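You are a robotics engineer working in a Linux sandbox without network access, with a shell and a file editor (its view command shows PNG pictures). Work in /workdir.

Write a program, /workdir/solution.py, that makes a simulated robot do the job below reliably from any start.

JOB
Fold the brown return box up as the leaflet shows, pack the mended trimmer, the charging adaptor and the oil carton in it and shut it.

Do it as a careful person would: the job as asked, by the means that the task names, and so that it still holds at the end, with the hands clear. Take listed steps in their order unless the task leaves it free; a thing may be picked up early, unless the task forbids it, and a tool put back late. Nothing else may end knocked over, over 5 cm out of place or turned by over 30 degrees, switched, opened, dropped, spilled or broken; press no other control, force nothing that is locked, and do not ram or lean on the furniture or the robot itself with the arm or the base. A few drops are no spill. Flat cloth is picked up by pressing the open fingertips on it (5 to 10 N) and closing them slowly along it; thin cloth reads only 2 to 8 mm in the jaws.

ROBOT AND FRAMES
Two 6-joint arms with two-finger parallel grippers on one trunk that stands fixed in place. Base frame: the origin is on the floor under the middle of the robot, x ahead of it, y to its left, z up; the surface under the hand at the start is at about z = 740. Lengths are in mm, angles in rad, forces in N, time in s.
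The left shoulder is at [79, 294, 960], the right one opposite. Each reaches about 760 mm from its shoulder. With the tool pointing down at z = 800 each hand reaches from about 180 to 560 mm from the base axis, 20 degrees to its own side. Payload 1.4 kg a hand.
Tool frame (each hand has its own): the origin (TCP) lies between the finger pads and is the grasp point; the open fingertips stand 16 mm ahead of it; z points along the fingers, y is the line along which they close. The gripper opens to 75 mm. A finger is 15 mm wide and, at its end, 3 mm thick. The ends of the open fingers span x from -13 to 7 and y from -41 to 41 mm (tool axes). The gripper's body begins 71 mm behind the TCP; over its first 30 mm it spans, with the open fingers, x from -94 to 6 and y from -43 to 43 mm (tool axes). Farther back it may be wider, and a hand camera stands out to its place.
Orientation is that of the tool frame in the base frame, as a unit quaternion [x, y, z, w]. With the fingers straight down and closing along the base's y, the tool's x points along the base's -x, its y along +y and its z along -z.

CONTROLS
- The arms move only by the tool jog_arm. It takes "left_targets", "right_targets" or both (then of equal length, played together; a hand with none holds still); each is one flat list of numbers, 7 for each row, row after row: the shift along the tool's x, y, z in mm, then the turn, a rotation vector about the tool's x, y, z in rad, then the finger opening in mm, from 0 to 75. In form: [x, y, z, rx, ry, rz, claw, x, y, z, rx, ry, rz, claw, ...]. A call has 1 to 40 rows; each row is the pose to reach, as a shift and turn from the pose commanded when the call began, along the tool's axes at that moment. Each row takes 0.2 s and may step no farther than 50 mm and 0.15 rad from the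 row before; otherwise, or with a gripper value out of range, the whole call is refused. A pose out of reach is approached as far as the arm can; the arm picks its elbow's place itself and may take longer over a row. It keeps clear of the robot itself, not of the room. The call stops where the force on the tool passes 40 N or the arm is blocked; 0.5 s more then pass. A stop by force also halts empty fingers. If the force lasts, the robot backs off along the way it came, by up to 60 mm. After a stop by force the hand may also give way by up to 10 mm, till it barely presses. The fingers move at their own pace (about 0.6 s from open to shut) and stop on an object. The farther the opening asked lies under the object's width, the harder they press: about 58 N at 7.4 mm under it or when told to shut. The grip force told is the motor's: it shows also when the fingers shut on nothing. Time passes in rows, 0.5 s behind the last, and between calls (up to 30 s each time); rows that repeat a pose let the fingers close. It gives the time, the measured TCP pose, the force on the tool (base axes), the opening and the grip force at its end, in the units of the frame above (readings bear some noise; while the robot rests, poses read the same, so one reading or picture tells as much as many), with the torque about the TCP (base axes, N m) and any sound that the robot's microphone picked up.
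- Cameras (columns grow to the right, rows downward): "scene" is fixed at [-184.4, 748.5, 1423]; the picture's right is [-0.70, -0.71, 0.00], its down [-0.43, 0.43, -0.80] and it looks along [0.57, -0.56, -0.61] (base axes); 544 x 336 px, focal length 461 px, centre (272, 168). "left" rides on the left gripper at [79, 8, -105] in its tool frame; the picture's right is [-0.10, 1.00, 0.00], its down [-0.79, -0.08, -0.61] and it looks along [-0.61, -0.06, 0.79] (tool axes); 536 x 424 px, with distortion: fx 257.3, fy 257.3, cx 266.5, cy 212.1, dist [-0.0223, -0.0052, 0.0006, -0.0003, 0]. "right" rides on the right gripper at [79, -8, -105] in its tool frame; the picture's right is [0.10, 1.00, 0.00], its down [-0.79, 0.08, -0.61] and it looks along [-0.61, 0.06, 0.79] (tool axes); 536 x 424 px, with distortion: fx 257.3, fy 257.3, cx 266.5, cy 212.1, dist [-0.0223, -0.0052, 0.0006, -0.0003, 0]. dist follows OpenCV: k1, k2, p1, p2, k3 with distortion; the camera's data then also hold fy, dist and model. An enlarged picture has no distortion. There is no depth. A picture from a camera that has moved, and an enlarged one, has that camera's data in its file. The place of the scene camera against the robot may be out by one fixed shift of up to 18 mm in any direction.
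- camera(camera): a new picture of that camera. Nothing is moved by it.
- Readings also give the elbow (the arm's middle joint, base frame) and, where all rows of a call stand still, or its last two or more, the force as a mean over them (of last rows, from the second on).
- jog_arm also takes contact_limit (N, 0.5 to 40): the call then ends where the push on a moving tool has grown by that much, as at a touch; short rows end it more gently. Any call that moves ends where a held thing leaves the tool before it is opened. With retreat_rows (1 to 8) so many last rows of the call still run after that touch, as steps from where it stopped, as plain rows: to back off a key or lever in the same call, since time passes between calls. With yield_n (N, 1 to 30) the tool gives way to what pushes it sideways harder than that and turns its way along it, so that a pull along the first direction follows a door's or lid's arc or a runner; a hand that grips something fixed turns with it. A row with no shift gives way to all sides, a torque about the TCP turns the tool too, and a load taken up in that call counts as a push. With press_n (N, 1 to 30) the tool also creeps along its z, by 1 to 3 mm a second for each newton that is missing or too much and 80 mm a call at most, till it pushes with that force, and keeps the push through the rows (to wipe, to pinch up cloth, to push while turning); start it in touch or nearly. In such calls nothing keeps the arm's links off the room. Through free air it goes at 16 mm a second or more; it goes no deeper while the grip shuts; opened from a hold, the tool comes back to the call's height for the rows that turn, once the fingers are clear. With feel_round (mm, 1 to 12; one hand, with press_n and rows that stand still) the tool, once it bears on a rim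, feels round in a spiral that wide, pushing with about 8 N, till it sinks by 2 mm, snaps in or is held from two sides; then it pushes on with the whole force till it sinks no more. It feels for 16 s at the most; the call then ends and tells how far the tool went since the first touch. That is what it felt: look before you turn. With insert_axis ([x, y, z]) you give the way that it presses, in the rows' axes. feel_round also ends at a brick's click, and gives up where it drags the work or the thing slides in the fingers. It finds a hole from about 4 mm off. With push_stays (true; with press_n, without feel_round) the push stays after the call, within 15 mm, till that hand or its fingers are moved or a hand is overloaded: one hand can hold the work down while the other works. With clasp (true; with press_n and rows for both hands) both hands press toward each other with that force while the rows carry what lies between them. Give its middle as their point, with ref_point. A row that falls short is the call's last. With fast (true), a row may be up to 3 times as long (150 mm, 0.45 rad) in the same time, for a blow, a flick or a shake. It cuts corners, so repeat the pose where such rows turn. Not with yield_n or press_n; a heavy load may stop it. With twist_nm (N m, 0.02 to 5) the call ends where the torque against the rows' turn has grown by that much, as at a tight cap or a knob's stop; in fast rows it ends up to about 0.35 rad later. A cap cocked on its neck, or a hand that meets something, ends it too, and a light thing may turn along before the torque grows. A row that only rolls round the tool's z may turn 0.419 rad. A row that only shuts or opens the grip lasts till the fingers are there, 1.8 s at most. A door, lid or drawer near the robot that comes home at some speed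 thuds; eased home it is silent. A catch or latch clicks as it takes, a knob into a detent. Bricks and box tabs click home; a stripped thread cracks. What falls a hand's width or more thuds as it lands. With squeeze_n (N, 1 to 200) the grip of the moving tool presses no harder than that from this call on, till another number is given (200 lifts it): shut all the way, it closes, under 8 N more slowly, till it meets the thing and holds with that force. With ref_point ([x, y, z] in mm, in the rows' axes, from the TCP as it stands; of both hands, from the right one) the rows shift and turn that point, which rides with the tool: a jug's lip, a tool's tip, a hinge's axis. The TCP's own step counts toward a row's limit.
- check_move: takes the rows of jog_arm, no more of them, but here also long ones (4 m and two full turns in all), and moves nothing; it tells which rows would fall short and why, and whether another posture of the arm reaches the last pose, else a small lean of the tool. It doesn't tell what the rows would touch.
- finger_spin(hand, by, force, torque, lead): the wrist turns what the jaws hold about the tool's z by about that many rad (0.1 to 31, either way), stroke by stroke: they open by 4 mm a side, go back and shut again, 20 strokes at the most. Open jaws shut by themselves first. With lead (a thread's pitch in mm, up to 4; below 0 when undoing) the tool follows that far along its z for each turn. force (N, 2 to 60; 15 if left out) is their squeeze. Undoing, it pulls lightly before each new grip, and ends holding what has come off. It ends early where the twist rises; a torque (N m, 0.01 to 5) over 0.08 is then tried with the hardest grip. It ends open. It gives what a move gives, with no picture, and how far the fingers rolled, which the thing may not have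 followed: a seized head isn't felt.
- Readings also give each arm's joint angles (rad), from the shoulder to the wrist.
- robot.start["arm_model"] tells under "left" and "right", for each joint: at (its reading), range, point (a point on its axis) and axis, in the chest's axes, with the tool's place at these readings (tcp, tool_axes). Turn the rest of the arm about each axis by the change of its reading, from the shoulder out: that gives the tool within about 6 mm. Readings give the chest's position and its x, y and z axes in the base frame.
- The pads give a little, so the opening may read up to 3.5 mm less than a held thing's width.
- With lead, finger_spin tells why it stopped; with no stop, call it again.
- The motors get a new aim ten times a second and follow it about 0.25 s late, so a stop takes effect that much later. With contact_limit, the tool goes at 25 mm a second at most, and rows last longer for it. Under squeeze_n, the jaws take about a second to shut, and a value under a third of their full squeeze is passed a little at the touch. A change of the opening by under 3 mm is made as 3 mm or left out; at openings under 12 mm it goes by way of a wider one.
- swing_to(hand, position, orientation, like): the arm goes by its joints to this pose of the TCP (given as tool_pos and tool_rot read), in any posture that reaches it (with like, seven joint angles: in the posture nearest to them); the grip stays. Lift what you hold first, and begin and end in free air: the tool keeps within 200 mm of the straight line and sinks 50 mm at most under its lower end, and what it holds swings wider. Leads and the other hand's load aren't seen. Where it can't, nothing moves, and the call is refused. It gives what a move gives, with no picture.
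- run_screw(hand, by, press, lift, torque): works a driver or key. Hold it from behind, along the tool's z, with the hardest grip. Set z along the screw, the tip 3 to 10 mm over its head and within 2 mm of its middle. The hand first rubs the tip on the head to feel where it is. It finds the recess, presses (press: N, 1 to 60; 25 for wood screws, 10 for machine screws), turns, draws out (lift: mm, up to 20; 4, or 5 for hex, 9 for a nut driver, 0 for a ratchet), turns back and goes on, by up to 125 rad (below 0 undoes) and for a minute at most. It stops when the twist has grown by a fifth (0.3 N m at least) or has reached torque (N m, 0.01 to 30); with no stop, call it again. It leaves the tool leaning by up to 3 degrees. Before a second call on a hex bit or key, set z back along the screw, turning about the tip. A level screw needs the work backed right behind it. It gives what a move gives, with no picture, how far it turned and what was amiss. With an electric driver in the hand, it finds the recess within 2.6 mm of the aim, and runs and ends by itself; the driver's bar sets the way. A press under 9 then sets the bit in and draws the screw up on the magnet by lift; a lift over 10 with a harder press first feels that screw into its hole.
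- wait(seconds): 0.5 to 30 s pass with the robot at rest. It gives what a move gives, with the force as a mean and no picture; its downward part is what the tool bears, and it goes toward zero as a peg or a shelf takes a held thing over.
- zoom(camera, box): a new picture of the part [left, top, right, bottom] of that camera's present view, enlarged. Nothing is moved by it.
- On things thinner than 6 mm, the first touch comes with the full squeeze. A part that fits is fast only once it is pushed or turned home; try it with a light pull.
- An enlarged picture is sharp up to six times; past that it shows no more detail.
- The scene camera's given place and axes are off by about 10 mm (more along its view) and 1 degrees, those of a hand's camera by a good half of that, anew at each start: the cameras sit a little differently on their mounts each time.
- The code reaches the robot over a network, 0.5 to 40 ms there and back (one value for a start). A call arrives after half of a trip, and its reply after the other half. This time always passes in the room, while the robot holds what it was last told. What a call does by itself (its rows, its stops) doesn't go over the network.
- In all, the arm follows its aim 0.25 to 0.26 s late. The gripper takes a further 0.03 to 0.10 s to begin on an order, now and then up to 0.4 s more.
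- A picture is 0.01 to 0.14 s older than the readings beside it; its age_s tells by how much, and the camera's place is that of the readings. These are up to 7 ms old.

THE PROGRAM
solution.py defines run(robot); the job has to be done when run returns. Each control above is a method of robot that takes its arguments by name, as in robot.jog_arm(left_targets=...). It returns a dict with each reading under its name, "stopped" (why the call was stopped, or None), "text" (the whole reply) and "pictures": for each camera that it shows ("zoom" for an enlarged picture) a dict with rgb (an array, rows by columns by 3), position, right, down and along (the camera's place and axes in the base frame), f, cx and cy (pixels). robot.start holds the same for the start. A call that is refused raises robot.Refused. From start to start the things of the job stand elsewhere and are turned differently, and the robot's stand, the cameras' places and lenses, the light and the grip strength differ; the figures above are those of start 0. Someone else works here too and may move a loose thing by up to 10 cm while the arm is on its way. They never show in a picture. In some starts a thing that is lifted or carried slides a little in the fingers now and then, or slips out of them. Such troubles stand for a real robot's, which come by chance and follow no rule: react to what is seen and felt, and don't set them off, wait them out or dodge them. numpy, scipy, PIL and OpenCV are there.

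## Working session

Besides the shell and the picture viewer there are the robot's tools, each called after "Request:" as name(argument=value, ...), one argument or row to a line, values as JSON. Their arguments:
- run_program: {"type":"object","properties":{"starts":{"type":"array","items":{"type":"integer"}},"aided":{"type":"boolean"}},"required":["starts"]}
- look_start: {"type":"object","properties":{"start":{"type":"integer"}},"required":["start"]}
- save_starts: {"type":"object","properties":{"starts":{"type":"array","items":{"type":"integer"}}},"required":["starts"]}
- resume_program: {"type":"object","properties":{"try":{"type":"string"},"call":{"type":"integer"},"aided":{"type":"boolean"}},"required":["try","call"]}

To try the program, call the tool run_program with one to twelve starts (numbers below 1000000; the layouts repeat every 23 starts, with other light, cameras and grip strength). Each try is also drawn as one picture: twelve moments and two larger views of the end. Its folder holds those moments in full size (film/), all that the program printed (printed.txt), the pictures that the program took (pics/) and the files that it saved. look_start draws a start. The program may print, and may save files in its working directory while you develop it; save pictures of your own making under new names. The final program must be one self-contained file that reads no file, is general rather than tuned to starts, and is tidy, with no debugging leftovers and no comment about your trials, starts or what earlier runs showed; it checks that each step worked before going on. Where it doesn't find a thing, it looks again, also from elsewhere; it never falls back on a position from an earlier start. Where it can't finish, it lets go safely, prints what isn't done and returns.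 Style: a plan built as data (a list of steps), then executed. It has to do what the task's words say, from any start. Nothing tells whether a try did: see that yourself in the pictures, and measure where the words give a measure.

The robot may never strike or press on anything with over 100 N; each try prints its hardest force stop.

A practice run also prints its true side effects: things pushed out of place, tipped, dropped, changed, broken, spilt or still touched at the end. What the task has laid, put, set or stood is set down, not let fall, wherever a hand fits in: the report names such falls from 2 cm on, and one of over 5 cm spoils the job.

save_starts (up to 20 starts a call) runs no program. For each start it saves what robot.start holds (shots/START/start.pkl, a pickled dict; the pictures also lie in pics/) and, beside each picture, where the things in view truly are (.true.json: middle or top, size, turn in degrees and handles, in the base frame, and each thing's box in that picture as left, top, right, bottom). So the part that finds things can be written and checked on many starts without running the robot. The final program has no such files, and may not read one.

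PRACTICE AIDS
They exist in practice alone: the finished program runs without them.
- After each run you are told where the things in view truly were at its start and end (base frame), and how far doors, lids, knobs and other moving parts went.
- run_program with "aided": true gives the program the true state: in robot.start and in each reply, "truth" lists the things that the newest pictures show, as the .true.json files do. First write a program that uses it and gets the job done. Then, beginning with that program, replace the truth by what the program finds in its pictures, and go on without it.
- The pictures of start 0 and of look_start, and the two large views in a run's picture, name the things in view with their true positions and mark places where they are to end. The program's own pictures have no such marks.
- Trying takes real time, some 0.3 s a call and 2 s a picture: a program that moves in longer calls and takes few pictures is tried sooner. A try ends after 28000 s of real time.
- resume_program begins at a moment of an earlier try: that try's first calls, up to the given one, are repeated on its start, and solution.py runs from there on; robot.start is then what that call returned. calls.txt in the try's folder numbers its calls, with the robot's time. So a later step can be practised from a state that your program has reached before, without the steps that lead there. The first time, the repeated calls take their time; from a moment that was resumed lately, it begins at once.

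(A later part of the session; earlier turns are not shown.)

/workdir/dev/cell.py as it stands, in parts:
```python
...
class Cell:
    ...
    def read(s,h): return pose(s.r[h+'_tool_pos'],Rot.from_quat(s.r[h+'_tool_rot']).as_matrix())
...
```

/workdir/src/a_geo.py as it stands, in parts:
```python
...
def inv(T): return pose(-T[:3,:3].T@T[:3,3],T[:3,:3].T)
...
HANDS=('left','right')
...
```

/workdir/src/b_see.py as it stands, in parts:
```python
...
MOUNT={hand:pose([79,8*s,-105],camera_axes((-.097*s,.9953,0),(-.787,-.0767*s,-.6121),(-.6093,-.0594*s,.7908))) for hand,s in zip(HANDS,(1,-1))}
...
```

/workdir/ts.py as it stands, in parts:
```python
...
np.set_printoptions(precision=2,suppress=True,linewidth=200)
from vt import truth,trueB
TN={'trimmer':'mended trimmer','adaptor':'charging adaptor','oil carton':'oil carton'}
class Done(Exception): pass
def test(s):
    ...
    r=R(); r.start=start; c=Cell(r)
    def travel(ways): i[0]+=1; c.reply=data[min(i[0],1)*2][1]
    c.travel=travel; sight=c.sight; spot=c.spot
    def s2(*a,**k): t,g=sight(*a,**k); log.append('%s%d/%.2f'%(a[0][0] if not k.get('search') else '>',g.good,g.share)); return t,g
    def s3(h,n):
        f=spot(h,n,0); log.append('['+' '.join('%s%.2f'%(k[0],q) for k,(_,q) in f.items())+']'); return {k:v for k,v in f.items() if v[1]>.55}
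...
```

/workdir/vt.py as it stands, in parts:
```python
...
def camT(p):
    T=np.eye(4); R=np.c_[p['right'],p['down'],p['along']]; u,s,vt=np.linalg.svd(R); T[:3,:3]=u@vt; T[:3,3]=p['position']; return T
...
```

```bash
cd /workdir; cat src/d_survey.py; cat dev/e34.py; cat dev/debug.py; cat b.sh r.sh p.sh dry.py
```

```text
SECTION('The steps')
def survey(cell):
    """Finds the blank, the table top, the leaflet and the things to pack."""
    found={}; feet=[]; edges=[]; blank=False; top=np.zeros_like(cell.table)
    for x,y,z,tilt in ((300,195,1000,0),(410,170,1010,24),(340,230,1030,12),(280,150,1010,-8)):
        cell.travel({hand:Way(inv(cell.box())@pose([x,side*y,z],DOWN@ry(-tilt)),75) for hand,side in zip(HANDS,(1,-1))})
        for hand in HANDS:
            if not blank: cell.tracker.set_box(on_table(420,130,15),15,3)
            seen=cell.look(hand,far=not blank); blank|=seen
            if not seen: continue
            view,camera=cell.views[hand],cell.camera(hand); shown,table,card=from_above(view,camera,view.table,view.card>.5); feet.append(find_leaflet(view,camera))
            green=cv2.morphologyEx((shown&table).astype(np.uint8),cv2.MORPH_OPEN,np.ones((5,5),np.uint8))>0; top|=green; first=green.argmax(0); columns=np.arange(len(first))
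            rim=green.any(0)&(first>3)&shown[first-4,columns]&~card[first-2,columns]&(TABLE_X[first]<400)&(np.abs(TABLE_Y-50)<300)
            edges+=list(TABLE_X[first[rim]]); cell.table=cv2.fillConvexPoly(top.astype(np.uint8),cv2.convexHull(np.argwhere(top)[:,::-1]),1)>0
            for name,(T,quality) in cell.spot(hand,ITEMS).items():
                if quality>found.get(name,(None,0))[1]: found[name]=T,quality
        feet=[foot for foot in feet if foot is not None]
        if feet and tilt>0 and len(found)==len(ITEMS) and len(cell.mounts)==2: break
    if not blank or not feet: raise Trouble('the %s is not to be seen'%('leaflet' if blank else 'blank'))
    start,end=min(feet,key=lambda foot:foot[1,1]-foot[0,1]); back=np.r_[unit(end-start)[::-1]*[1,-1]*.5,1]
    cell.leaflet=np.array([(*point,TABLE)+back*height for point in np.linspace(start,end,25) for height in range(0,271,18)])
    nearest=TABLE_X[top.any(1).argmax()]; edges=[x for x in edges if x<nearest+35]
    cell.table_edge=np.median(edges) if len(edges)>25 else nearest; cell.items={name:T for name,(T,_) in found.items()}
def run(robot):
    watchdog(300); c=Dev(robot); out=[]; t0=time.time(); print('start',t0)
    for (x,z,t),yl,yr in (((300,260,0),200,-190),((410,270,24),170,-170)):
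        c.travel({'left':Way(pose([x,yl,z],DOWN@ry(-t)),75),'right':Way(pose([x,yr,z],DOWN@ry(-t)),75)}); c.r=robot.wait(seconds=.5)
        for h in HANDS:
            r=robot.camera(camera=h); out.append((h,{k:v for k,v in r.items() if k!='text'}))
    pickle.dump(out,open('survey.pkl','wb')); print('end',time.time())
import pickle,threading,os,_thread,sys,time
from PIL import Image
_LOG=open('log.txt','w',buffering=1); _print=print
def print(*a): _print(*a,file=_LOG)
np.set_printoptions(precision=1,suppress=True,linewidth=200)
def watchdog(sec):
    def bark(): print('WATCHDOG'); _thread.interrupt_main()
    for t in (threading.Timer(sec,bark),threading.Timer(sec+20,lambda:os._exit(1))): t.daemon=True; t.start()
SHORT={'left side':'near','right side':'far','left front ear':'near front ear','right front ear':'far front ear','left back ear':'near back ear','right back ear':'far back ear',
       'front wall':'front','wall top':'top','inner wall':'inner','back wall':'back','lid':'lid','lid flap':'flap','left lid wing':'near wing','right lid wing':'far wing'}
def abbr(k): return ''.join(w[0] for w in k.split()) if ' ' in k else k
USE_TRUTH=True
class Dev(Cell):
    tb=None; verbose=False; npic=0
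    def picture(s,h):
        r=s.robot.camera(camera=h); s.truth(r); s.npic+=1; return r['pictures'][h]
    def truth(s,r):
        s.seen={}
        if 'truth' not in r: return
        t=r['truth']; t=t['things'] if isinstance(t,dict) else t
        s.T={x['name'].replace('brown return box','').strip():x for x in t}
        s.seen={SHORT.get(k,k):x['now'] for k,x in s.T.items() if 'now' in x}; s.tb=s.T.get('',s.tb)
        if USE_TRUTH: s.angles.update(s.seen)
    def tell(s):
        b=s.tb; t=f"box {b['centre'][0]:.0f},{b['centre'][1]:.0f},{b['centre'][2]-740:.0f} y{b['yaw']:.0f} t{b['tilt']} " if b else ''
        same=t==getattr(s,'toldbox',None); s.toldbox=t; return ('' if same else t)+s.changed()
    def changed(s):
        old=s.__dict__.setdefault('told',{}); new={k:a for k,a in s.seen.items() if abs(a-old.get(k,0))>1.5}; old.update(new)
        return ' '.join(f'{abbr(k)}={a:.0f}' for k,a in new.items())
    def peek(s,cam='scene',note=''):
        s.picture(cam); print('  PEEK',note,'t%.0f'%s.r['time'],s.tell())
    def look(s,h,free=None):
        ok=Cell.look(s,h,free); i=s.last[3]
        if not ok: s.snap('bad%d'%s.npic)
        if s.verbose or not ok: print('  look',h[0],'ok' if ok else 'BAD',i['good'],i['seen'],'est',s.K.x[:3],'|',s.tell())
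        return ok
    def locate(s,h,free=None):
        s.K.loosen(3,.7)
        if not s.look(h,free):
            b=s.tb; s.K.set_box(pose([*b['centre'][:2],740],rz(b['yaw'])),3,1); s.look(h)
    def play(s,goals,**k):
        ok=Cell.play(s,goals,**k); bad=[l for l in s.r['text'].split('\n') if 'ound' in l or 'lick' in l or 'hud' in l or 'reach' in l]
        if not ok or bad: print('  STOP' if not ok else '  NOTE','t%.0f'%s.r['time'],s.r['stopped'],bad)
        return ok
    def show(s,h,note='',at=TIP):
        m=s.inbox(h); print('   ',note,h[0],'tip',xf(m,at).round(),'F',(s.K.box()[:3,:3].T@s.r[h+'_contact_force']).round(),'w',s.width(h),'g',round(s.r[h+'_finger_force']))
    tracing=True
    def trace(s,h,way,push):
        if s.tracing:
            s.picture(h); p=xf(way.T,way.at); print('   >',p.round(),'lag',(p-xf(s.inbox(h),way.at)).round(),'push',push.round(),'w %.0f'%s.width(h),s.tell())
    def choose(s,*a,**k):
        t=time.time(); o=Cell.choose(s,*a,**k); print('  plan',o[0][0],[x for x in o[0][3] if np.ndim(x)<2],'|',o[1][3],'spare %.0f'%s.spare,'%.1fs'%(time.time()-t)); return o
    def mark(s,name):
        s.r=s.robot.wait(seconds=.5); d={k:v for k,v in s.__dict__.items() if k not in('robot','r','K','last')}; d['K']=s.K.__dict__
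        pickle.dump(d,open(f'state_{name}.pkl','wb')); print('MARK',name,'%.1f'%s.r['time'])
    def snap(s,name):
        view,C,angles,info=s.last; Image.fromarray(draw(view,C,angles,view.mask,info,1)).save(f'fit_{name}.png')
def begin(robot,limit=1200):
    watchdog(limit); c=Dev(robot)
    if 'STATE' in globals():
        d=pickle.loads(STATE); c.K.__dict__.update(d.pop('K')); c.__dict__.update(d); return c
    c.peek(); b=c.tb; c.K.set_box(pose([*b['centre'][:2],740],rz(b['yaw'])),3,1); Bi=rz(-b['yaw'])
    c.travel({'left':Way(pose([-20,90,170],Bi@rz(-20)@DOWN),75),'right':Way(pose([-30,-190,170],Bi@rx(15)@rz(35)@DOWN),75)})
    c.look('left'); c.look('right'); print('mounted',c.mounted); return c
def draw(view,C,angles,mask=None,info=None,sc=2):
    im=np.clip(view.rgb*130/np.percentile(view.lum,85),0,255).astype(np.uint8); im=cv2.resize(im,None,fx=sc,fy=sc,interpolation=cv2.INTER_CUBIC)
    if mask is not None:
        cs,_=cv2.findContours(cv2.resize(mask,None,fx=sc,fy=sc),cv2.RETR_LIST,cv2.CHAIN_APPROX_NONE); cv2.drawContours(im,cs,-1,(80,80,255),1)
    X,T=edge_points(angles,np.zeros(len(EDGES))); side=np.sign(((C[:3,3]-X)*T[:,:3,2]).sum(1)); X,_=edge_points(angles,side)
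    c=xf(inv(C),X); vis=(c[:,2]>20)&~hits(panel_poses(angles),C[:3,3],X,EDGES[:,0]); p=view.project(c[vis])
    for a in p[view.within(p,0)]: cv2.circle(im,tuple(np.round((a+.5)*sc-.5).astype(int)),1,(0,255,255),-1)
    if info and 'pts' in info:
        for a,w,r in zip(*info['pts']):
            if w<=0 or abs(r)>1.2: cv2.circle(im,tuple(np.round((a+.5)*sc-.5).astype(int)),1,(255,0,0),-1)
    return im
#!/bin/bash
cd /workdir/dev; cat kin.py see.py track.py cell.py acts.py debug.py "$@" > ../solution.py; python3 -m py_compile ../solution.py
#!/bin/bash
# r.sh RUN MARK X.py : build with the saved state
cd /workdir; d=$(ls -d runs/$1* | head -1); f=$(find $d -name state_$2.pkl | head -1)
python3 -c "print('STATE='+repr(open('$f','rb').read()))" > dev/_state.py
./b.sh _state.py $3; echo $d; t=$(grep "MARK $2 " $d/log.txt | cut -d' ' -f3); awk -v t=$t '$4=="wait" && $2>t-0.75 && $2<t+0.2' $d/calls.txt
#!/bin/bash
cd /workdir; d=${D:-$(ls -d runs/* | sort | tail -1)}; cut -c1-${1:-220} $d/log.txt
import sys,os,pickle,numpy as np
from vt import trueB,truth
s_=int(sys.argv[1]); src=open('/workdir/solution.py').read(); start_=pickle.load(open(f'shots/{s_}/start.pkl','rb')); truth_=truth(s_)
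os.makedirs('tmp/dry',exist_ok=True); os.chdir('tmp/dry'); N={}; exec(src,N); N['print']=print; globals().update({k:v for k,v in N.items() if k not in('print','truth')})
if len(sys.argv)>2: truth_['']['centre'][:2]=map(float,sys.argv[2:4]); truth_['']['yaw']=float(sys.argv[4])
class Mock:
    def __init__(m): m.start=dict(start_); m.r=dict(start_,stopped=None,text=''); m.n=0
    def T(m,h): return pose(m.r[h+'_tool_pos'],Rot.from_quat(m.r[h+'_tool_rot']).as_matrix())
    def put(m,h,T,w): m.r[h+'_tool_pos']=T[:3,3]; m.r[h+'_tool_rot']=Rot.from_matrix(T[:3,:3]).as_quat(); m.r[h+'_width']=w
    def jog_arm(m,**k):
        m.n+=1; T0={h:m.T(h) for h in HANDS}; T=dict(T0); w={h:m.r[h+'_width'] for h in HANDS}; rows={h:np.reshape(k[h+'_targets'],(-1,7)) for h in HANDS if h+'_targets' in k}; worst=[99,99,99]
        for i in range(len(list(rows.values())[0])):
            for h in rows: r=rows[h][i]; T[h]=T0[h]@pose(r[:3],rv(r[3:6])); w[h]=r[6]
            worst=np.minimum(worst,[gap(T['left'],w['left'],T['right'],w['right']),min(bodygap(h,T[h],w[h]) for h in rows),min(margin(h,T[h]) for h in rows)])
        if worst[0]<6 or worst[1]<4 or worst[2]<2:
            f=sys._getframe().f_back
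            while f.f_back and f.f_code.co_name in('play','move','move_both','settle'): f=f.f_back
            print('!!!',f.f_code.co_name,src.split('\n')[f.f_lineno-1].strip()[:70],'| gap,body,margin',worst.round())
        m.r=dict(m.r)
        for h in HANDS: m.put(h,T[h],w[h] if 'squeeze_n' not in k else 46)
        return m.r
    def wait(m,**k): return m.r
    def camera(m,**k): return m.r
    def zoom(m,**k): return {}
def picture(c,h): c.tb=truth_['']; c.seen={}; c.T=truth_
Dev.picture=picture; Dev.look=lambda c,h,*a,**k: picture(c,h) or True; Dev.show=lambda *a,**k:None; Dev.peek=lambda c,*a,**k:picture(c,0); Dev.snap=lambda *a:None
_leave=Pinch.leave
def leave(p,roll,inset): p.c.angles[p.name]=min(p.c.angles.get(p.name,0)+33,85); _leave(p,roll,inset)
Pinch.leave=leave
def locate(c,h,*a):
    f=sys._getframe().f_back; picture(c,h)
    if f.f_code.co_name=='fold_ear' and 'wide' in f.f_locals: c.angles[f.f_locals['ear']]=86
Dev.locate=locate
N['DRY']=True; M=Mock()
if 'STATE' in N:
    d=pickle.loads(N['STATE'])
    for h in HANDS: M.put(h,d['cmd'][h],d['w'][h])
    M.start=M.r
N['run'](M); print('dry ok',M.n)
```

```bash
cd /workdir; cat dev/acts.py
```

```text
SOFT,KEEP=10.5,.645
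def peak_for(rest): return rest/KEEP+SOFT
Crease=namedtuple('Crease','name point out reach spots')
CREASES={c.name:c for c in (
    Crease('far',np.array([101.5,0,0]),EU,51.5,(0,30,-30,60,-60)),
    Crease('near',np.array([-101.5,0,0]),-EU,51.5,(0,30,-30,60,-60)),
    Crease('inner',np.array([0,-144.4,0]),-EV,48.8,(0,20,-20)),
    Crease('flap',np.array([0,301,0]),EV,42.3,(0,30,-30,60,-60)),
    Crease('far wing',np.array([97.5,0,0]),EU,42.5,(225,205,250)),
    Crease('near wing',np.array([-97.5,0,0]),-EU,42.5,(225,205,250)))}
def family(name): return [n for n,p in PANELS.items() if name in (n,p[0])]
def spot(crease,along): return crease.point+np.abs(np.cross(UP,crease.out))*along
def pinch_way(crease,along,side,tilt,roll,w,height=CARD+.4,press=None,inset=4.):
    """the inner fingertip beside the crease, the jaws across it"""
    a=np.radians(roll); R=frame(crease.out*np.sin(a)-UP*np.cos(a),side*crease.out)@ry(-tilt)
    at=(1.5 if tilt==0 else 7 if tilt>0 else -4,-side*w/2,16)
    return Way(placed(spot(crease,along)-crease.out*inset+UP*height,R,at),w,None if press is None else -UP*press,at)
def press_force(roll,most=17.): return min(most,6.8/np.sin(np.radians(max(roll,1))))
class Pinch:
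    """one hand astride a crease whose neighbour lies on the table"""
    def __init__(s,c,name,roll=44.):
        s.c,s.name,s.crease=c,name,CREASES[name]; crease=s.crease; options=[]
        for h,along,side,tilt,most in product(HANDS,crease.spots,(1,-1),(0,12,-12,24,-24,34,-34),(roll,roll-9,roll-16)):
            poses=[(most,4,3,press_force(most),0),(most,crease.reach,3,press_force(most),-4),(-2.5,crease.reach+8,3,17,-5),(-2.5,75,75,None,15),(30,40,3,13,48)]
            options.append((h,[pinch_way(crease,along,side,tilt,*p) for p in poses[:4 if name=='inner' else 5]],abs(tilt)*.5+crease.spots.index(along)*.7+(roll-most)*1.2,(along,side,tilt,most)))
        (s.h,_,_,(*s.grip,s.most)),(o,(park,),_,_)=c.choose(options,skip=family(name))
        c.travel({s.h:s.way(0,75,15,75),o:park}); s.survey()
    def way(s,roll,w,inset,height=CARD+.4,press=None,jaws=None):
        way=pinch_way(s.crease,*s.grip,roll,w,height,press,inset); return way if jaws is None else way._replace(w=jaws)
    def angle(s): return s.c.angles.get(s.name,0.)
    def survey(s): s.c.locate(s.h); print('  SET',s.name,s.angle(),s.c.tell())
    def dip(s,w,more=0.): return -(np.degrees(CARD/w)+more)/np.cos(np.radians(s.grip[2]))
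    def press(s,roll,most=17.): return press_force(np.degrees(np.arccos(np.cos(np.radians(roll))*np.cos(np.radians(s.grip[2]*.8)))),most)
    def land(s,w,inset,dip,press=17.):
        c,h=s.c,s.h; c.move(h,s.way(dip,w,inset,65),s.way(dip,w,inset,14),rest=1); c.look(h)
        off=c.settle(h,s.way(dip,w,inset,11),axes=(1,1,0))
        c.move(h,*[v._replace(T=shifted(v.T,off)) for v in (s.way(dip,w,inset),s.way(dip,w,inset,press=press))],step=8,rest=1)
    def leave(s,roll,inset):
        c,h=s.c,s.h; w=c.width(h); wide=min(max(s.crease.reach+10,w+8),75)
        if c.r['stopped']: c.back_off(h)
        else: c.move(h,*[s.way(roll*(1-k),w+4+k*(wide-w-4),inset,press=8) for k in np.linspace(0,1,8)],s.way(0,wide,inset,9),step=14,turn=.12)
        c.move(h,s.way(0,75,15,75),rest=1); s.survey()
    def take_edge(s):
        """pinches the flat panel between its crease and its edge"""
        c,h=s.c,s.h; reach=s.crease.reach
        for more in (.4,-.5,1.5,2.8):
            dip=s.dip(reach,more); s.land(reach+15,9,s.dip(reach+15,more),12)
            c.move(h,s.way(dip,reach+7,8,press=12),s.way(dip,reach-1.5,0,press=12),rest=4,squeeze_n=18); c.show(h,'draw',s.way(0,c.width(h),0).at)
            c.move(h,s.way(dip,reach-1,0,press=s.press(0,23),jaws=reach-1.5),rest=1)
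            c.move(h,s.way(dip,reach-1,0,press=s.press(0,23),jaws=reach-8),rest=4,squeeze_n=12); c.show(h,'edge',s.way(0,c.width(h),0).at)
            if c.width(h)>reach-4.5: return max(reach-.5-c.width(h),0)
            c.move(h,s.way(0,reach-6,0,press=6,jaws=reach-4),s.way(0,reach-6,0,14),s.way(0,reach+15,9,20),step=14)
        raise Trouble('the %s panel slips from the fingers'%s.name)
    def roll_up(s,dwell=3.):
        c,h=s.c,s.h; start=s.angle(); out=inset=0.; rolls=np.arange(s.most,0,-2.5)[::-1]
        def turn(rolls,**options):
            ways=[s.way(r,w,inset-out*np.cos(np.radians(r)),CARD+.4+out*np.sin(np.radians(r)),s.press(r,most)*(1 if w>8 else .5),jaws) for r in rolls]
            return c.move(h,*ways,turn=.08,**options) and c.width(h)>jaws+1
        if start<9:
            out=s.take_edge(); w=c.width(h); jaws=s.crease.reach-10; most=23
            held=turn(rolls[rolls<24]) and turn(rolls[rolls>=24],squeeze_n=10)
        else:
            inset=np.interp(start,(12,32),(-1,1.5)); span=s.crease.reach*np.cos(np.radians(start))+inset; jaws=0; most=17
            s.land(span+12,inset+1.5,s.dip(span)); c.move(h,s.way(s.dip(span),span-1,inset,press=17,jaws=0),rest=7,squeeze_n=11); c.show(h,'shut',s.way(0,c.width(h),0).at)
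            if c.width(h)<span-8 and start>25:
                inset=1.3; c.move(h,s.way(0,CARD,inset,press=8,jaws=0),rest=7,squeeze_n=55); c.show(h,'clamp',s.way(0,c.width(h),0).at)
            w=c.width(h); held=turn(rolls)
        if held: c.r=c.robot.wait(seconds=dwell)
        c.peek(h,'roll %.0f w %.1f grip %.1f'%(s.most,c.width(h),c.r[h+'_finger_force']))
        s.leave(s.most,max(inset,0))
    def over(s,angle,inset):
        """the outer fingertip on the panel at this angle, the inner one holding the blank down"""
        a=np.radians(angle); most=min(s.most,38.); r=inset*(.62 if most>33 else .53)
        if angle<=92+most:
            roll=np.interp(angle,(85,85+most),(0,most)); b=np.radians(roll); w=inset*np.cos(b)+s.crease.reach*np.cos(a-b)+CARD/2
        else:
            d=np.array([inset+r*np.cos(a)+CARD/2*np.sin(a),r*np.sin(a)-CARD/2*np.cos(a)-CARD/2]); roll=min(np.degrees(np.arctan2(d[1],d[0])),most); b=np.radians(roll)
            w=(inset*np.sin(a)+CARD/2*(1+np.cos(a)))/np.sin(a-b)
        return s.way(roll,min(w,75),inset,press=.9*s.press(roll,15))
    def press_over(s,peak,dwell=4.):
        c,h=s.c,s.h; reach=s.crease.reach; start=s.angle(); inset=min(reach+7,69-max(reach*np.cos(np.radians(start)),0))
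        if inset<reach: peak=min(peak,132)
        s.land(75,inset,s.dip(75)); ways=[s.over(a,inset) for a in np.arange(peak,start-4,-4.)[::-1]]
        if c.move(h,*ways,step=7,turn=.08,rest=2,squeeze_n=25): c.r=c.robot.wait(seconds=dwell)
        c.show(h,'over %.0f %.0f %.0f'%(peak,inset,ways[-1].w),ways[-1].at); c.peek(h)
        if c.r['stopped'] or not c.move(h,*ways[::-1],s.way(0,75,inset,8),step=9,turn=.1): c.back_off(h)
        c.move(h,s.way(0,75,inset,65),s.way(0,75,15,75),rest=1); s.survey(); return inset>reach
def fold_up(c,name,wanted):
    p=Pinch(c,name)
    for _ in range(7):
        if p.angle()>=50: break
        p.roll_up()
    peak=peak_for(wanted)+8
    for _ in range(4):
        before=p.angle()
        if before>=wanted-2.5: return
        if p.press_over(peak): peak=min(peak+max(wanted-p.angle(),0)/KEEP*.8,173)
        if p.angle()<before+2: return
def holds(points,press=15.,w=75.,height=CARD+.4):
    """ways for a hand to hold the blank down with its open fingertips"""
    options=[]
    for h,(i,p),yaw,lean in product(HANDS,enumerate(points),range(-150,181,30),(0,20,-20,36,-36)):
        at=(1.5 if lean==0 else 7 if lean>0 else -4,0,16); way=Way(placed([*p,height],rz(yaw)@DOWN@ry(-lean),at),w,-UP*min(press,press_force(abs(lean))),at)
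        options.append((h,[way,raised(way,85)],i*1.5+abs(lean)*.15,(p,yaw,lean)))
    return options
def hold_down(c,h,way): c.move(h,raised(way,8),step=30); c.move(h,raised(way,0),way,step=8,rest=1)
def let_up(c,h,way): c.move(h,raised(way,0),step=15); c.move(h,raised(way,85))
def slide(c,x,y,yaw,within=(10,3)):
    """draws the blank over the table with two fingertips"""
    goal=pose([x,y,TABLE],rz(yaw))
    for _ in range(4):
        D=inv(c.K.box())@goal; d=twist(D); far=np.hypot(*d[:2])
        if far<within[0] and abs(d[5])<within[1]: return
        options=[(h,[w,up,Way(D@w.T,75,w.F,w.at),Way(D@up.T,75,None,w.at)],cost,note) for h,(w,up),cost,note in holds([(0,20),(0,-20),(-30,0),(0,60)],9)]
        (h,(way,up,end,end_up),_,_),(o,(park,),_,_)=c.choose(options)
        c.travel({h:up,o:park}); c.locate(h); hold_down(c,h,way); D=inv(c.K.box())@goal; start=c.true(h)
        drag=(xf(D@way.T,way.at)-xf(way.T,way.at))/max(far,25)*4
        c.move(h,Way(D@way.T,75,way.F+drag,way.at),step=10,turn=.04,rest=2); c.show(h,'slid')
        c.K.set_box(level(c.true(h)@inv(start)@c.K.box()),3+far*.05,1.5); let_up(c,h,way); c.locate(h); print('  SLID',c.K.x[:3],c.tell())
def level(B): return pose([*B[:2,3],TABLE],rz(np.degrees(np.arctan2(B[1,0]-B[0,1],B[0,0]+B[1,1]))))
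def finger_edges(sign):
    d=np.arange(0,46,3.); return np.concatenate([np.c_[x+0*d,sign*y+0*d,-d] for x in (7,-4-.75*d) for y in (0,3+.15*d)])
def ear_way(ear,side,tilt,roll,lean,angle,height=19.):
    """the inner finger behind the ear at this angle, the outer one backing the side, whose top stands lean mm out"""
    su,sv=np.sign(np.mean(PANELS[ear][3],0)); eu,ev,a,r=su*EU,sv*EV,np.radians(angle),np.radians(roll)
    R=frame(eu*np.sin(r)-UP*np.cos(r),side*eu)@ry(tilt)
    radial,normal=ev*np.cos(a)-eu*np.sin(a),eu*np.cos(a)+ev*np.sin(a)
    back=101.5+CARD/2+np.interp(angle,(100,125),(lean+8,2)); w=30.
    for _ in range(3):
        z=height-w/2*np.sin(r)
        inner,outer=[p[p[:,2]+at<max(47,at+4)] for p,at in ((finger_edges(-side)@R.T,z),(finger_edges(side)@R.T,z+w*np.sin(r)))]
        lead=inner[(inner@(normal+ev*(angle<20))).argmin()]
        tip=eu*(101.5+np.interp(angle,(0,35,60,100),(lean,-6,-6,0)))+ev*83.2+radial*(44-lead@radial)+normal*(CARD/2-(inner@normal).min())+UP*z
        w=float(np.clip((back-(outer@eu).min()-tip@eu)/np.cos(r),0,75))
    at=(0,-side*w/2,16); F=np.interp(angle,(0,15,145),(0,1,3.6))*normal; F[0]*=np.interp(angle,(100,125),(1,0))
    return Way(placed(tip,R,at),w,-F,at)
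def fold_ear(c,ear,wanted=86):
    wall=PANELS[ear][0]; su,sv=np.sign(np.mean(PANELS[ear][3],0)); peak=peak_for(wanted); lean=48*np.cos(np.radians(c.angles[wall])); options=[]
    for h,side,tilt,roll in product(HANDS,(1,-1),(0,12,-12,24,-24,34,-34),(0,10,-10,20)):
        ways=[ear_way(ear,side,tilt,roll,lean,a) for a in (-14,80,145)]; edges=finger_edges(1)@ways[0].T[:3,:3].T; ahead=-sv*edges[:,1]
        slant=ahead[edges[:,2]<25].max()-ahead[::16].max()
        options.append((h,ways+[raised(ways[0],55)],slant*2+abs(tilt)*.1+abs(roll)*.5,(side,tilt,roll,float(lean))))
    spots=[(u,v) for v in ((-30,-115,-165) if sv>0 else (30,115,190,-165)) for u in (0,-su*40)]
    (h,ways,_,grip),(o,(hold,above),_,_)=c.choose(options,holds(spots,15),skip=(ear,wall))
    c.travel({h:ways[-1],o:above}); hold_down(c,o,hold); c.locate(h)
    for _ in range(3):
        start=c.angles.get(ear,0.)-14; first=ear_way(ear,*grip,start)._replace(F=None)
        c.move(h,raised(first,55)); off=c.settle(h,raised(first,40),2,2); c.move(h,first._replace(T=shifted(first.T,off)),step=15)
        path=[ear_way(ear,*grip,a) for a in np.arange(peak,start,-9)[::-1]]
        c.move(h,*path,step=10,rest=22,squeeze_n=60); way=path[-1]; c.show(h,'want %s %.0f'%(xf(way.T,way.at),way.w),way.at); c.peek(h)
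        wide=Way(shifted(way.T,su*EU*(6-(75-way.w)/2)),75); c.move(h,wide,step=5,rest=2); c.move(h,raised(wide,60),step=20,rest=1); c.locate(h); print('  SET',ear,c.tell())
        if c.angles[ear]>wanted-7: break
        if c.angles[ear]>55: peak=min(peak+(wanted-c.angles[ear])/KEEP*.8,168)
    let_up(c,o,hold)
def hem_way(grip,point,roll,w=0.,finger=1):
    """the inner (1) or outer (-1) fingertip at (v, z), the tool leaning out by roll"""
    u,side,tilt=grip; a=np.radians(roll); R=frame(EV*np.sin(a)-UP*np.cos(a),side*EV)@ry(-tilt)
    at=(1.5 if tilt==0 else 7 if tilt>0 else -4,finger*side*w/2,16)
    return Way(placed([u,*point],R,at),w,None,at)
def heading(deg): a=np.radians(deg); return np.array([-np.cos(a),np.sin(a)])
def hem_crease(front,top=12): return np.array([-86.7,CARD/2])+51*heading(front)+6.7*heading(front+top)
def carry(edge,panel,face,depth=12.):
    """where the fingertip is when it carries a panel's edge on its flank, or pushes the panel itself"""
    a=max(panel,face); return edge-heading(a)*depth+heading(a-90)*CARD/2
WEDGE=np.array([(x,k*np.interp(d,(0,28,42),(3,7.5,13.2)),16-d) for d in range(0,31) for x in (7,-4-.75*d) for k in (1,-1)])
def sweep_ways(crease,along,R,start,peak):
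    """the shut fingers carry the panel's edge up by friction, then push its face over"""
    plane=np.array([crease.out,UP]); P=WEDGE@R.T@plane.T; low=(P[:4,1]+.05*P[:4,0]).argmin(); P=P-P[low]
    def along_panel(d): return np.array([np.cos(np.radians(d)),np.sin(np.radians(d))])
    def hinge(d): return np.array([0,CARD/2]) +(0 if crease.name!='inner' else 57.7*along_panel(np.interp(d,(14,40,85,115,145),(0,6,8,8,0)))-[57.7,0])
    def corner(d): return hinge(d)+crease.reach*along_panel(d)+CARD/2*along_panel(d-90)
    depth=min(corner(start)[1],13.); P=P[P[:,1]<depth+1.4]; ways=[]
    def way(p,F=None): return Way(placed(spot(crease,along)+p@plane,R,WEDGE[low]),0.,None if F is None else F@plane,WEDGE[low])
    def place(d):
        n=along_panel(d-90); p=corner(d)-[P[:,0].min(),depth]
        return p if depth<4 or d<60 or ((p+P[:4]-hinge(d))@n).min()>CARD/2 else corner(d)-depth*along_panel(d)-P[(P@n).argmin()]
    clear=np.array([max(corner(start)[0]-(WEDGE@R.T@crease.out-WEDGE[low]@R.T@crease.out)[:56].min(),place(start)[0])+7,place(start)[1]])
    ways=[way(clear+[0,max(60,corner(start)[1]+25)-clear[1]]),way(clear+[0,7]),way(clear,np.array([0,-2.*(depth<4)]))]
    for d in np.linspace(start,peak,int((peak-start)/13)+2):
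        squeeze=5 if depth<4 else np.interp(d,(40,80),(3,0))
        ways.append(way(place(d),-along_panel(d)*squeeze+along_panel(d+90)*np.interp(d-start,(0,15,120),(-1.5*(depth<4),1,3))))
    return ways
def sweep(c,name,peaks,spots):
    crease=CREASES[name]; options=[]; axis=np.cross(UP,crease.out); facing=np.degrees(np.arctan2(*crease.out[1::-1]))
    for h,along,yaw,lean,tilt in product(HANDS,crease.spots[:3],(90,-90,0,45,-45),(0,10,-10,18),(0,14,-14,28,-28)):
        R=rv(axis*np.radians(lean))@rv(crease.out*np.radians(tilt))@rz(facing+yaw)@DOWN; tip=WEDGE[:4]@R.T
        if c.angles.get(name,0)<8 and tip[(tip@crease.out+.05*tip[:,2]).argmin(),2]-tip[:,2].min()>1.2: continue
        ways=sweep_ways(crease,along,R,15,peaks[-1])
        options.append((h,[ways[i] for i in (3,-1,len(ways)//2+1,0)],abs(tilt)*.15+abs(lean-8)*.2+(yaw%90)*.1+crease.spots.index(along),(along,R,yaw,lean,tilt)))
    (h,ways,_,(along,R,*_)),(o,(hold,above),_,_)=c.choose(options,holds(spots),skip=family(name))
    c.travel({h:raised(ways[-1],20)._replace(w=75),o:above}); hold_down(c,o,hold); c.locate(h)
    for peak in peaks:
        ways=sweep_ways(crease,along,R,c.angles.get(name,0.),peak); c.move(h,ways[0],rest=2,squeeze_n=55)
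        push=c.follow(h,ways[1:2],within=1.5); push=c.follow(h,ways[2:],push,step=10); c.r=c.robot.wait(seconds=4); c.peek(h)
        free=ways[-1]._replace(F=None); back=[Way(shifted(free.T,crease.out*out+UP*up),0) for out,up in ((15,25),(45,50))] if peak>90 else []
        c.move(h,*back,raised(ways[0],20),step=15,rest=1); c.locate(h); print('  SET',name,c.tell())
    let_up(c,o,hold)
def wall_stroke(grip,start,roll=42):
    """the outer finger scoops the front wall up, the inner one then rolls the hem down inside it"""
    def tip(f): return np.maximum(carry(hem_crease(f,0),f,90-roll),[-999,2])
    first=tip(start)+heading(-roll)*8 if start>15 else np.array([-160,2.])
    ways=[hem_way(grip,p,roll,75,-1) for p in (first+heading(90-roll*(start>15))*65,np.maximum(first,[-999,2]))]
    for f in np.linspace(start,88,int((88-start)/13)+2):
        ways.append(hem_way(grip,tip(f),np.interp(f,(62,88),(roll,35)),np.interp(f,(62,88),(75,46)),-1))
    for d in range(180,256,15):
        p=hem_crease(90,np.interp(d,(180,255),(8,30)))+41*heading(d)+heading(d-90)*CARD/2; r=np.interp(d,(180,225,255),(25,8,0))
        ways.append(hem_way(grip,p,r,(p[0]+88)/np.cos(np.radians(r))))
    return ways
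HEM=('front','top','inner','near front ear','far front ear')
def rim_way(grip,z=57.5,press=None):
    """the shut fingertips on the rim of the double wall"""
    u,yaw,lean=grip; R=ry(np.sign(u)*lean)@rz(yaw)@DOWN
    return Way(placed([u,-80.5,z],R),0.,None if press is None else -UP*press)
def lift_hem(c):
    p=Pinch(c,'inner')
    for _ in range(4):
        if p.angle()>=10.5: break
        p.roll_up()
def crease_hem(c): sweep(c,'inner',[145],[(0,25),(0,45),(-30,35),(30,35),(0,60)])
def raise_wall(c):
    strokes,rims=[],[]
    for h,u,side,tilt in product(HANDS,(55,-55,35,-35),(1,-1),(12,24,34)):
        grip=(u,side,tilt); ways=wall_stroke(grip,c.angles.get('front',0.))
        if side*u<0: strokes.append((h,ways[:2]+ways[:1:-3][::-1],tilt*.1+abs(u)*.05,grip))
    for h,u,yaw,lean in product(HANDS,(60,-60,80,-80),range(-150,181,30),(0,10)):
        grip=(u,yaw,lean); rims.append((h,[rim_way(grip,57.5,28),rim_way(grip,120)],lean*.3+abs(u)*.02+6*abs(np.cos(np.radians(yaw))),grip))
    strokes=[o for _,_,o in c.ranked(strokes,c.obstacles(HEM),keep=24)]
    (h,_,_,grip),(o,_,_,rim)=c.choose([(h,ways[-1:],cost,grip) for h,ways,cost,grip in strokes],rims,skip=HEM,both=True)
    (h,ways,_,_),(o,(hold,above),_,_)=c.choose([s for s in strokes if (s[0],s[3])==(h,grip)],holds([(0,25),(0,45),(-30,35),(30,35),(0,60)]),skip=HEM)
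    c.travel({h:raised(ways[0],20),o:above}); hold_down(c,o,hold); c.locate(h); ways=wall_stroke(grip,c.angles.get('front',0.)); c.move(h,ways[0])
    push=c.follow(h,ways[1:],most=15,step=10,turn=.08,squeeze_n=55)
    last=hem_way(grip,(-78.5,20),0,10.); c.move(h,last._replace(w=3,F=push*.5),rest=5); c.show(h,'pinch',last.at); c.peek(h); c.follow(h,[last],push*.5); c.show(h,'loose',last.at); c.peek(h)
    c.angles.update(front=90,top=54,inner=126); let_up(c,o,hold); c.travel({o:rim_way(rim,120)._replace(w=75)}); c.locate(o); c.grips=h,o,grip,rim; c.mark('pinched')
def press_rim(c):
    h,o,grip,rim=c.grips; last=hem_way(grip,(-78.5,20),0,10.)
    c.move(o,rim_way(rim,100),rest=2,squeeze_n=55); push=c.follow(o,[rim_way(rim,66)],within=1.)*(1,1,0)
    for f in (6,12,17,22,26,30):
        way=rim_way(rim,57.5-f*.12,f); c.move(o,way._replace(F=way.F+push),step=5,rest=6); c.show(o,'down %d'%f); c.peek(o); c.peek(h); c.show(h,'',last.at)
    c.move(o,rim_way(rim,62),step=8); c.move(o,rim_way(rim,120)._replace(w=75)); c.peek(o); c.peek(h)
    c.move(h,last._replace(w=30),rest=2); c.move(h,raised(last._replace(w=30),80)); c.peek(h); c.peek()
```

```bash
cd /workdir; cat dev/lid.py; cat dev/e33.py dev/e32.py dev/e31.py dev/e30.py; cat fmap.py
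```

```text
SIZE={'mended trimmer':(127,33,24),'charging adaptor':(68,38,25),'oil carton':(72,28,24)}
SLOT={'mended trimmer':(-2,0),'charging adaptor':(-60,0),'oil carton':(54,0)}
def grasp(flip,tilt,roll=0.,along=0.): return pose([along,0,9+16*np.cos(np.radians(tilt))-4],rz(flip)@rx(roll)@DOWN@ry(tilt))
def pack(c,name):
    c.peek(); t=c.T[name]; I=inv(c.K.box())@pose([*t['centre'][:2],TABLE],rz(t['yaw'])); wide=SIZE[name][1]; options=[]
    for h,flip,tilt,turn in product(HANDS,(0,180),range(-36,37,6),(90,-90)):
        G=grasp(flip,tilt); pick=Way(I@G,wide+28); put=Way(pose([*SLOT[name],CARD],rz(turn))@G,wide+10)
        options.append((h,[pick,put,raised(pick,85),raised(put,85)],abs(tilt)*.4,(flip,tilt,turn)))
    (h,(pick,put,over,above),_,_),(o,(park,),_,_)=c.choose(options)
    c.travel({h:over,o:park}); c.picture(h); off=c.settle(h,raised(pick,35)); pick=pick._replace(T=shifted(pick.T,off)); c.move(h,pick,step=12,rest=1); c.show(h,'pick')
    c.move(h,pick._replace(w=0),rest=6,squeeze_n=20); c.show(h,'grip'); c.move(h,over._replace(w=0),step=20); c.travel({h:above._replace(w=0)}); c.show(h,'carried'); c.locate(h)
    off=c.settle(h,raised(put,60)._replace(w=0)); put=put._replace(T=shifted(put.T,off)); c.move(h,raised(put,-2)._replace(w=0),step=10,rest=2); c.show(h,'down')
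    c.move(h,raised(put,-1),rest=3); c.move(h,raised(put,85),step=20); c.picture(h); print('  PUT',name,xf(inv(pose([*c.tb['centre'][:2],740],rz(c.tb['yaw']))),c.T[name]['centre']) if name in c.T else None,c.tell())
def lid_pose(total,back=None):
    back=min(total*.62,90) if back is None else back
    return panel_poses({'back':back,'lid':total-back})['lid']
def wing_way(grip,total,w=0.):
    su,side,v,first,last=grip; a=np.radians(min(first+total,last)); L=lid_pose(total); across=unit(EU+su*.14*L[:3,2])
    R=frame(EV*np.sin(a)-UP*np.cos(a)+su*.14*EU*np.cos(np.radians(total)-a),side*across)
    return Way(pose(xf(L,[su*93.5,v,23]),R),w)
def push_way(grip,back,rel,press=None,off=0.):
    u,yaw,first,last,tilt=grip; total=back+rel; depth=np.interp(total,(100,146),(45,96)); L=lid_pose(total,back); lean=np.interp(total,(70,130),(first,last))
    R=rx(-lean)@rz(yaw)@DOWN@ry(-tilt); corner=xf(L,[u,301,-CARD/2]); depth=min(depth,corner[2]-6); W=WEDGE[WEDGE[:,2]>=16-depth]
    a=max(total,90-lean+9*(yaw%180==0)); n=rx(a)@UP; at=WEDGE[(WEDGE[:4]@R.T@n).argmax()]
    return Way(placed(corner-rx(a)@EV*depth-n*off,R,at),0.,None if press is None else n*press,at)
PUSH=[(12,0),(22,5),(38,10),(56,14),(74,17),(87,22),(86,34),(85,46),(87,57)]
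def rim_holds(c):
    options=[]; X=np.concatenate([xf(c.K.box(),card_points({**c.angles,'back':88,'lid':a},HEM+('near','far'))) for a in (35,45,55,62)])
    for h,u,side,lean,tilt in product(HANDS,(-30,-55,0),(1,-1),(34,27,20),(0,12,-12,24,-24)):
        way=hem_way((u,side,tilt),(-83,55),lean)._replace(F=np.array([0,4.,-15]))
        options.append((h,[way,raised(way,60)],abs(tilt)*.2+abs(lean-27)*.3+abs(u+30)*.05,(u,side,tilt,lean)))
    return [o for _,_,o in c.ranked(options,X,keep=30)]
def lift_lid(c):
    options=[]
    for h,su,side,v,last in product(HANDS,(1,-1),(1,-1),(235,220),(48,40,32)):
        grip=(su,side,v,0,last); options.append((h,[wing_way(grip,0,40),wing_way(grip,last),wing_way(grip,last+20),raised(wing_way(grip,0,40),60)],(48-last)*.7+(235-v)*.1,grip))
    (h,ways,_,grip),(o,(hold,above),_,_)=c.choose(options,rim_holds(c),skip=('near wing','far wing','flap')+HEM,both=True)
    c.travel({h:ways[-1],o:above._replace(w=75)}); c.locate(o); free=hold._replace(F=None); c.move(o,raised(free,30),rest=2,squeeze_n=50); off=c.settle(o,raised(free,8),axes=(1,1,0)); free=free._replace(T=shifted(free.T,off))
    c.move(o,free,free._replace(F=-UP*8),free._replace(F=hold.F),step=6,rest=1); c.show(o,'hold',hold.at); c.peek(o)
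    c.locate(h); first=wing_way(grip,0,40); off=c.settle(h,raised(first,45)); c.move(h,first._replace(T=shifted(first.T,off)),step=12,rest=1)
    c.move(h,Way(shifted(first.T,off),0),rest=6,squeeze_n=14); c.show(h,'grip')
    top=grip[-1]+20
    c.move(h,*[wing_way(grip,t)._replace(F=lid_pose(t)[:3,2]*np.interp(t,(0,15,90),(0,1,2.2))) for t in np.arange(5,top+1,5)],step=15,rest=10); c.peek()
    c.move(h,*[wing_way(grip,t) for t in np.arange(top,21,-5)],step=15,rest=1); c.peek()
    last=wing_way(grip,22,40); c.move(h,last,rest=3); c.peek(); c.move(h,Way(last.T@pose([0,0,-60],np.eye(3)),40),step=15); c.peek(); c.peek(h); c.holder=o,tuple(free)
def astride(p,lean,side,tilt,w,finger,press=None):
    """the rear (1) or front (-1) fingertip at p, the jaws across the box's front, the tool leaning to the front"""
    return hem_way((p[0],side,tilt),p[1:],lean,w,finger)._replace(F=press)
def corner_way(grip,lean,w):
    u,yaw,_,_,tilt=grip; return astride(xf(lid_pose(147,90),[u,204.6,-CARD/2]),-lean,1 if yaw==0 else -1,tilt,w,-1)
def fork_way(grip,ajar,flap,w=38.):
    """the front fingertip where the flap's face is at this angle, the rear one over the lid"""
    u,side,tilt=grip; P=panel_poses({'back':90,'lid':90-ajar,'flap':flap})['flap']
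    return astride(xf(P,[u,329,-CARD/2]),max(52-ajar,30),side,tilt,w,-1)
def press_way(grip,ajar,lean=24,w=62,press=None):
    u,side,tilt=grip; return astride(xf(lid_pose(180-ajar,90),[u,275,-CARD/2]),lean,side,tilt,w,1,None if press is None else -UP*press)
def push_lid(c):
    o,hold=c.holder; hold=Way(*hold); h=OTHER[o]; pushes,forks=[],[]; b,r=c.angles['back'],c.angles['lid']
    for u,yaw,first,tilt in product((0,30,-30),(0,180),(48,42,36),(0,12,-12,24,-24)):
        grip=(u,yaw,first,34,tilt); pushes.append((h,[corner_way(grip,40,75),raised(push_way(grip,b,r,off=25),110),push_way(grip,b,r,off=25),push_way(grip,56,14),push_way(grip,86,20)],(48-first+9)*.5+abs(u)*.1+abs(tilt)*.3,grip))
    for u,side,tilt in product((0,25,-25),(1,-1),(0,12,-12,24,-24)):
        grip=(u,side,tilt); forks.append((o,[raised(fork_way(grip,33,40),20),fork_way(grip,22,104),fork_way(grip,12,101),press_way(grip,0,press=12)],abs(u)*.15+abs(tilt)*.3,grip))
    pushes=[(h,ways[:1],cost,grip) for _,_,(_,ways,cost,grip) in c.ranked(pushes,c.obstacles(('lid','flap','near wing','far wing')),keep=20)]
    (_,_,_,grip),(_,_,_,fork)=c.choose(pushes,forks,skip=list(PANELS)[1:-1],both=True)
    start=push_way(grip,b,r); start=Way(shifted(start.T,EV*50),0); c.travel({h:raised(start,110)}); c.move(h,start,Way(shifted(start.T,-EV*35),0),step=20,rest=1,squeeze_n=50); push=np.zeros(3)
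    push=c.follow(h,[push_way(grip,back,rel) for back,rel in PUSH if back+rel>b+r+3],push,most=8,within=6,step=12); c.peek(note='pushed')
    c.follow(h,[corner_way(grip,28,0),corner_way(grip,28,75),corner_way(grip,40,75)],push*.5,most=4,within=3,step=12); c.peek(note='corner'); c.peek(h)
    c.pusher=h,grip,fork
def tuck(c):
    h,hold=c.holder; hold=Way(*hold); o,corner,grip=c.pusher; S=c.angles['flap']; above=raised(fork_way(grip,33,40),20)
    c.move(h,hold,step=15); c.move(h,Way(shifted(hold.T,UP*8),0),Way(shifted(hold.T,UP*10-EV*70),0),Way(shifted(above.T,-EV*95),above.w),above,rest=1); c.peek(h,'above')
    push=c.follow(h,[fork_way(grip,33,S-20)],most=4,within=3,step=12); c.peek(note='open'); c.peek(h)
    for g,f in ((29,S),(26,88),(22,104),(17,104),(12,102)):
        push=c.follow(h,[fork_way(grip,g,f)],push,most=8,within=3,step=8,squeeze_n=40); c.peek(note='%d %d %s w%.0f'%(g,f,push,c.width(h))); c.peek(h)
    c.mark('in')
    push=c.follow(h,[press_way(grip,11,32,42),press_way(grip,10)],push*.5,most=8,within=4,step=12); c.peek(note='in'); c.peek(h)
    c.move(h,press_way(grip,5,press=6),press_way(grip,0,press=14),step=6,rest=5); c.peek(note='pressed')
    away=corner_way(corner,40,75); c.move(o,Way(shifted(away.T,EV*20),75),Way(shifted(away.T,EV*60+UP*60),75)); c.peek(o); c.mark('shut')
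    free=press_way(grip,0); c.move(h,free,step=6); c.move(h,raised(free,20),step=6); c.peek(); c.move(h,Way(shifted(free.T,UP*90-EV*120),75)); c.peek(); c.r=c.robot.wait(seconds=30); c.peek(); c.peek(h)
def run(robot):
    c=begin(robot); c.tracing=False
    push_lid(c); c.mark('ajar')
    if c.angles['lid']>47 or 'DRY' in globals(): tuck(c)
def run(robot):
    c=begin(robot); c.tracing=False
    for n in ('far wing','near wing'):
        p=Pinch(c,n); p.press_over(168)
    c.mark('wings'); lift_lid(c); c.mark('lifted')
    push_lid(c,146); c.mark('ajar')
    if c.angles['lid']>47 or 'DRY' in globals(): tuck(c)
def run(robot):
    c=begin(robot); c.tracing=False
    push_lid(c,146); c.mark('ajar')
    if c.angles['lid']>47 or 'DRY' in globals(): tuck(c)
def roll(c,name):
    p=Pinch(c,name)
    for _ in range(6):
        if p.angle()>=50: break
        p.roll_up()
def run(robot):
    c=begin(robot); c.tracing=False
    for n in ('oil carton','mended trimmer','charging adaptor'): pack(c,n)
    for n in ('near wing','far wing','flap'): roll(c,n)
    c.mark('rolled'); lift_lid(c)
    if 'DRY' in globals(): c.angles.update(back=16,lid=2)
    c.mark('lifted'); push_lid(c); c.mark('ajar')
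import sys,os,pickle,numpy as np
from multiprocessing import Pool
src=''.join(open(f'/workdir/dev/{n}.py').read() for n in ('kin','see','track','cell','acts')); N={}; exec(src,N); globals().update(N)
class Got(Exception): pass
class R: start=pickle.load(open('/workdir/shots/13/start.pkl','rb'))
class C(Cell):
    def choose(s,*a,**k):
        try: o=Cell.choose(s,*a,**k)
        except Trouble: raise Got('  -- ')
        raise Got('%s%3.0f '%(o[0][0][0],s.spare-o[0][2]-o[1][2]))
SIDES={'far':79,'near':79}; EARS={e:86 for e in PANELS if e.endswith(' ear')}; FRONT={'front':90,'top':90,'inner':90,'far':89,'near':89}
ST={'far':({},lambda c:Pinch(c,'far')),'near':({'far':79},lambda c:Pinch(c,'near')),
 **{k:(SIDES,lambda c,e=e:fold_ear(c,e)) for k,e in (('fbe','far back ear'),('nbe','near back ear'),('ffe','far front ear'),('nfe','near front ear'))},
 'inner':({**SIDES,**EARS},lambda c:Pinch(c,'inner',30)),'hem':({**SIDES,**EARS},lambda c:hem(c)),
 **{k:({**EARS,**FRONT},lambda c,e=e:Pinch(c,e)) for k,e in (('fw','far wing'),('nw','near wing'),('flap','flap'))}}
def one(p):
    out=''
    for k in KEYS:
        a,f=ST[k]; c=C(R); c.K.set_box(pose([p[0],p[1],740],rz(p[2])),1,1); c.angles=dict(a)
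        try: f(c)
        except Got as g: out+=str(g)+' '
    return '%4d %4d %3d  '%p+out
KEYS=sys.argv[1].split(',') if sys.argv[1]!='all' else list(ST)
if __name__=='__main__':
    print(' '*15+''.join('%-6s'%k for k in KEYS))
    with Pool(2) as P:
        for l in P.imap(one,list(product(*[eval(a) for a in sys.argv[2:5]]))): print(l,flush=True)
```

```bash
cd /workdir; python3 - <<'E'
s=open('ts.py').read()
s=s.replace("def travel(ways): i[0]+=1; c.reply=data[min(i[0],1)*2][1]","""def travel(ways):
        i[0]+=1; c.reply=dict(start)
        for k,h in enumerate(HANDS):
            T=camT(data[min(i[0],1)*2+k][1]['pictures'][h])@inv(MOUNT[h]); c.reply[h+'_tool_pos']=T[:3,3]; c.reply[h+'_tool_rot']=Rotation.from_matrix(T[:3,:3]).as_quat()""")
s=s.replace("from vt import truth,trueB","from vt import truth,trueB,camT")
open('ts.py','w').write(s)
E
python3 ts.py 0 2 7 2>&1 | tail -20
```

```text
0 box [ 3.2  2.2 -0.4] edge 240.0 foot [[648, 73], [644, 507]] {'t': [-7, 1, 4], 'o': [3, 11, -1], 'a': [-8, -2, 2]} n 2 2s
     l66/0.19 >67/0.19 >333/0.95 [t0.62 o0.96] r211/0.98 [t0.58 o0.91] l190/0.97 [a0.92 o0.95] r117/0.99 [a0.62 o0.95]
2 box [ 1.2 -3.   0.4] edge 170.0 foot [[548, 20], [622, 444]] {'a': [346, 288, 14], 'o': [-16, 3, 4], 't': [-1, 3, 0]} n 2 2s
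     l62/0.19 >74/0.24 >266/1.00 [t0.45 a0.79 o0.97] r180/0.91 [t0.54 a0.86 o0.36] l102/0.99 [t0.63] r58/0.93 [t0.50 a0.93]
7 box [ 0.5  4.1 -0. ] edge 240.0 foot [[653, 103], [676, 532]] {'t': [19, 0, 5], 'a': [-7, -1, 1], 'o': [3, 1, 0]} n 2 2s
     l47/0.13 >53/0.16 >317/0.94 [t0.59 a0.92 o0.68] r126/0.98 [t0.48 a0.95 o0.85] l222/0.95 [t0.37 o0.93] r187/0.95 [t0.24 a0.97 o0.91]
```

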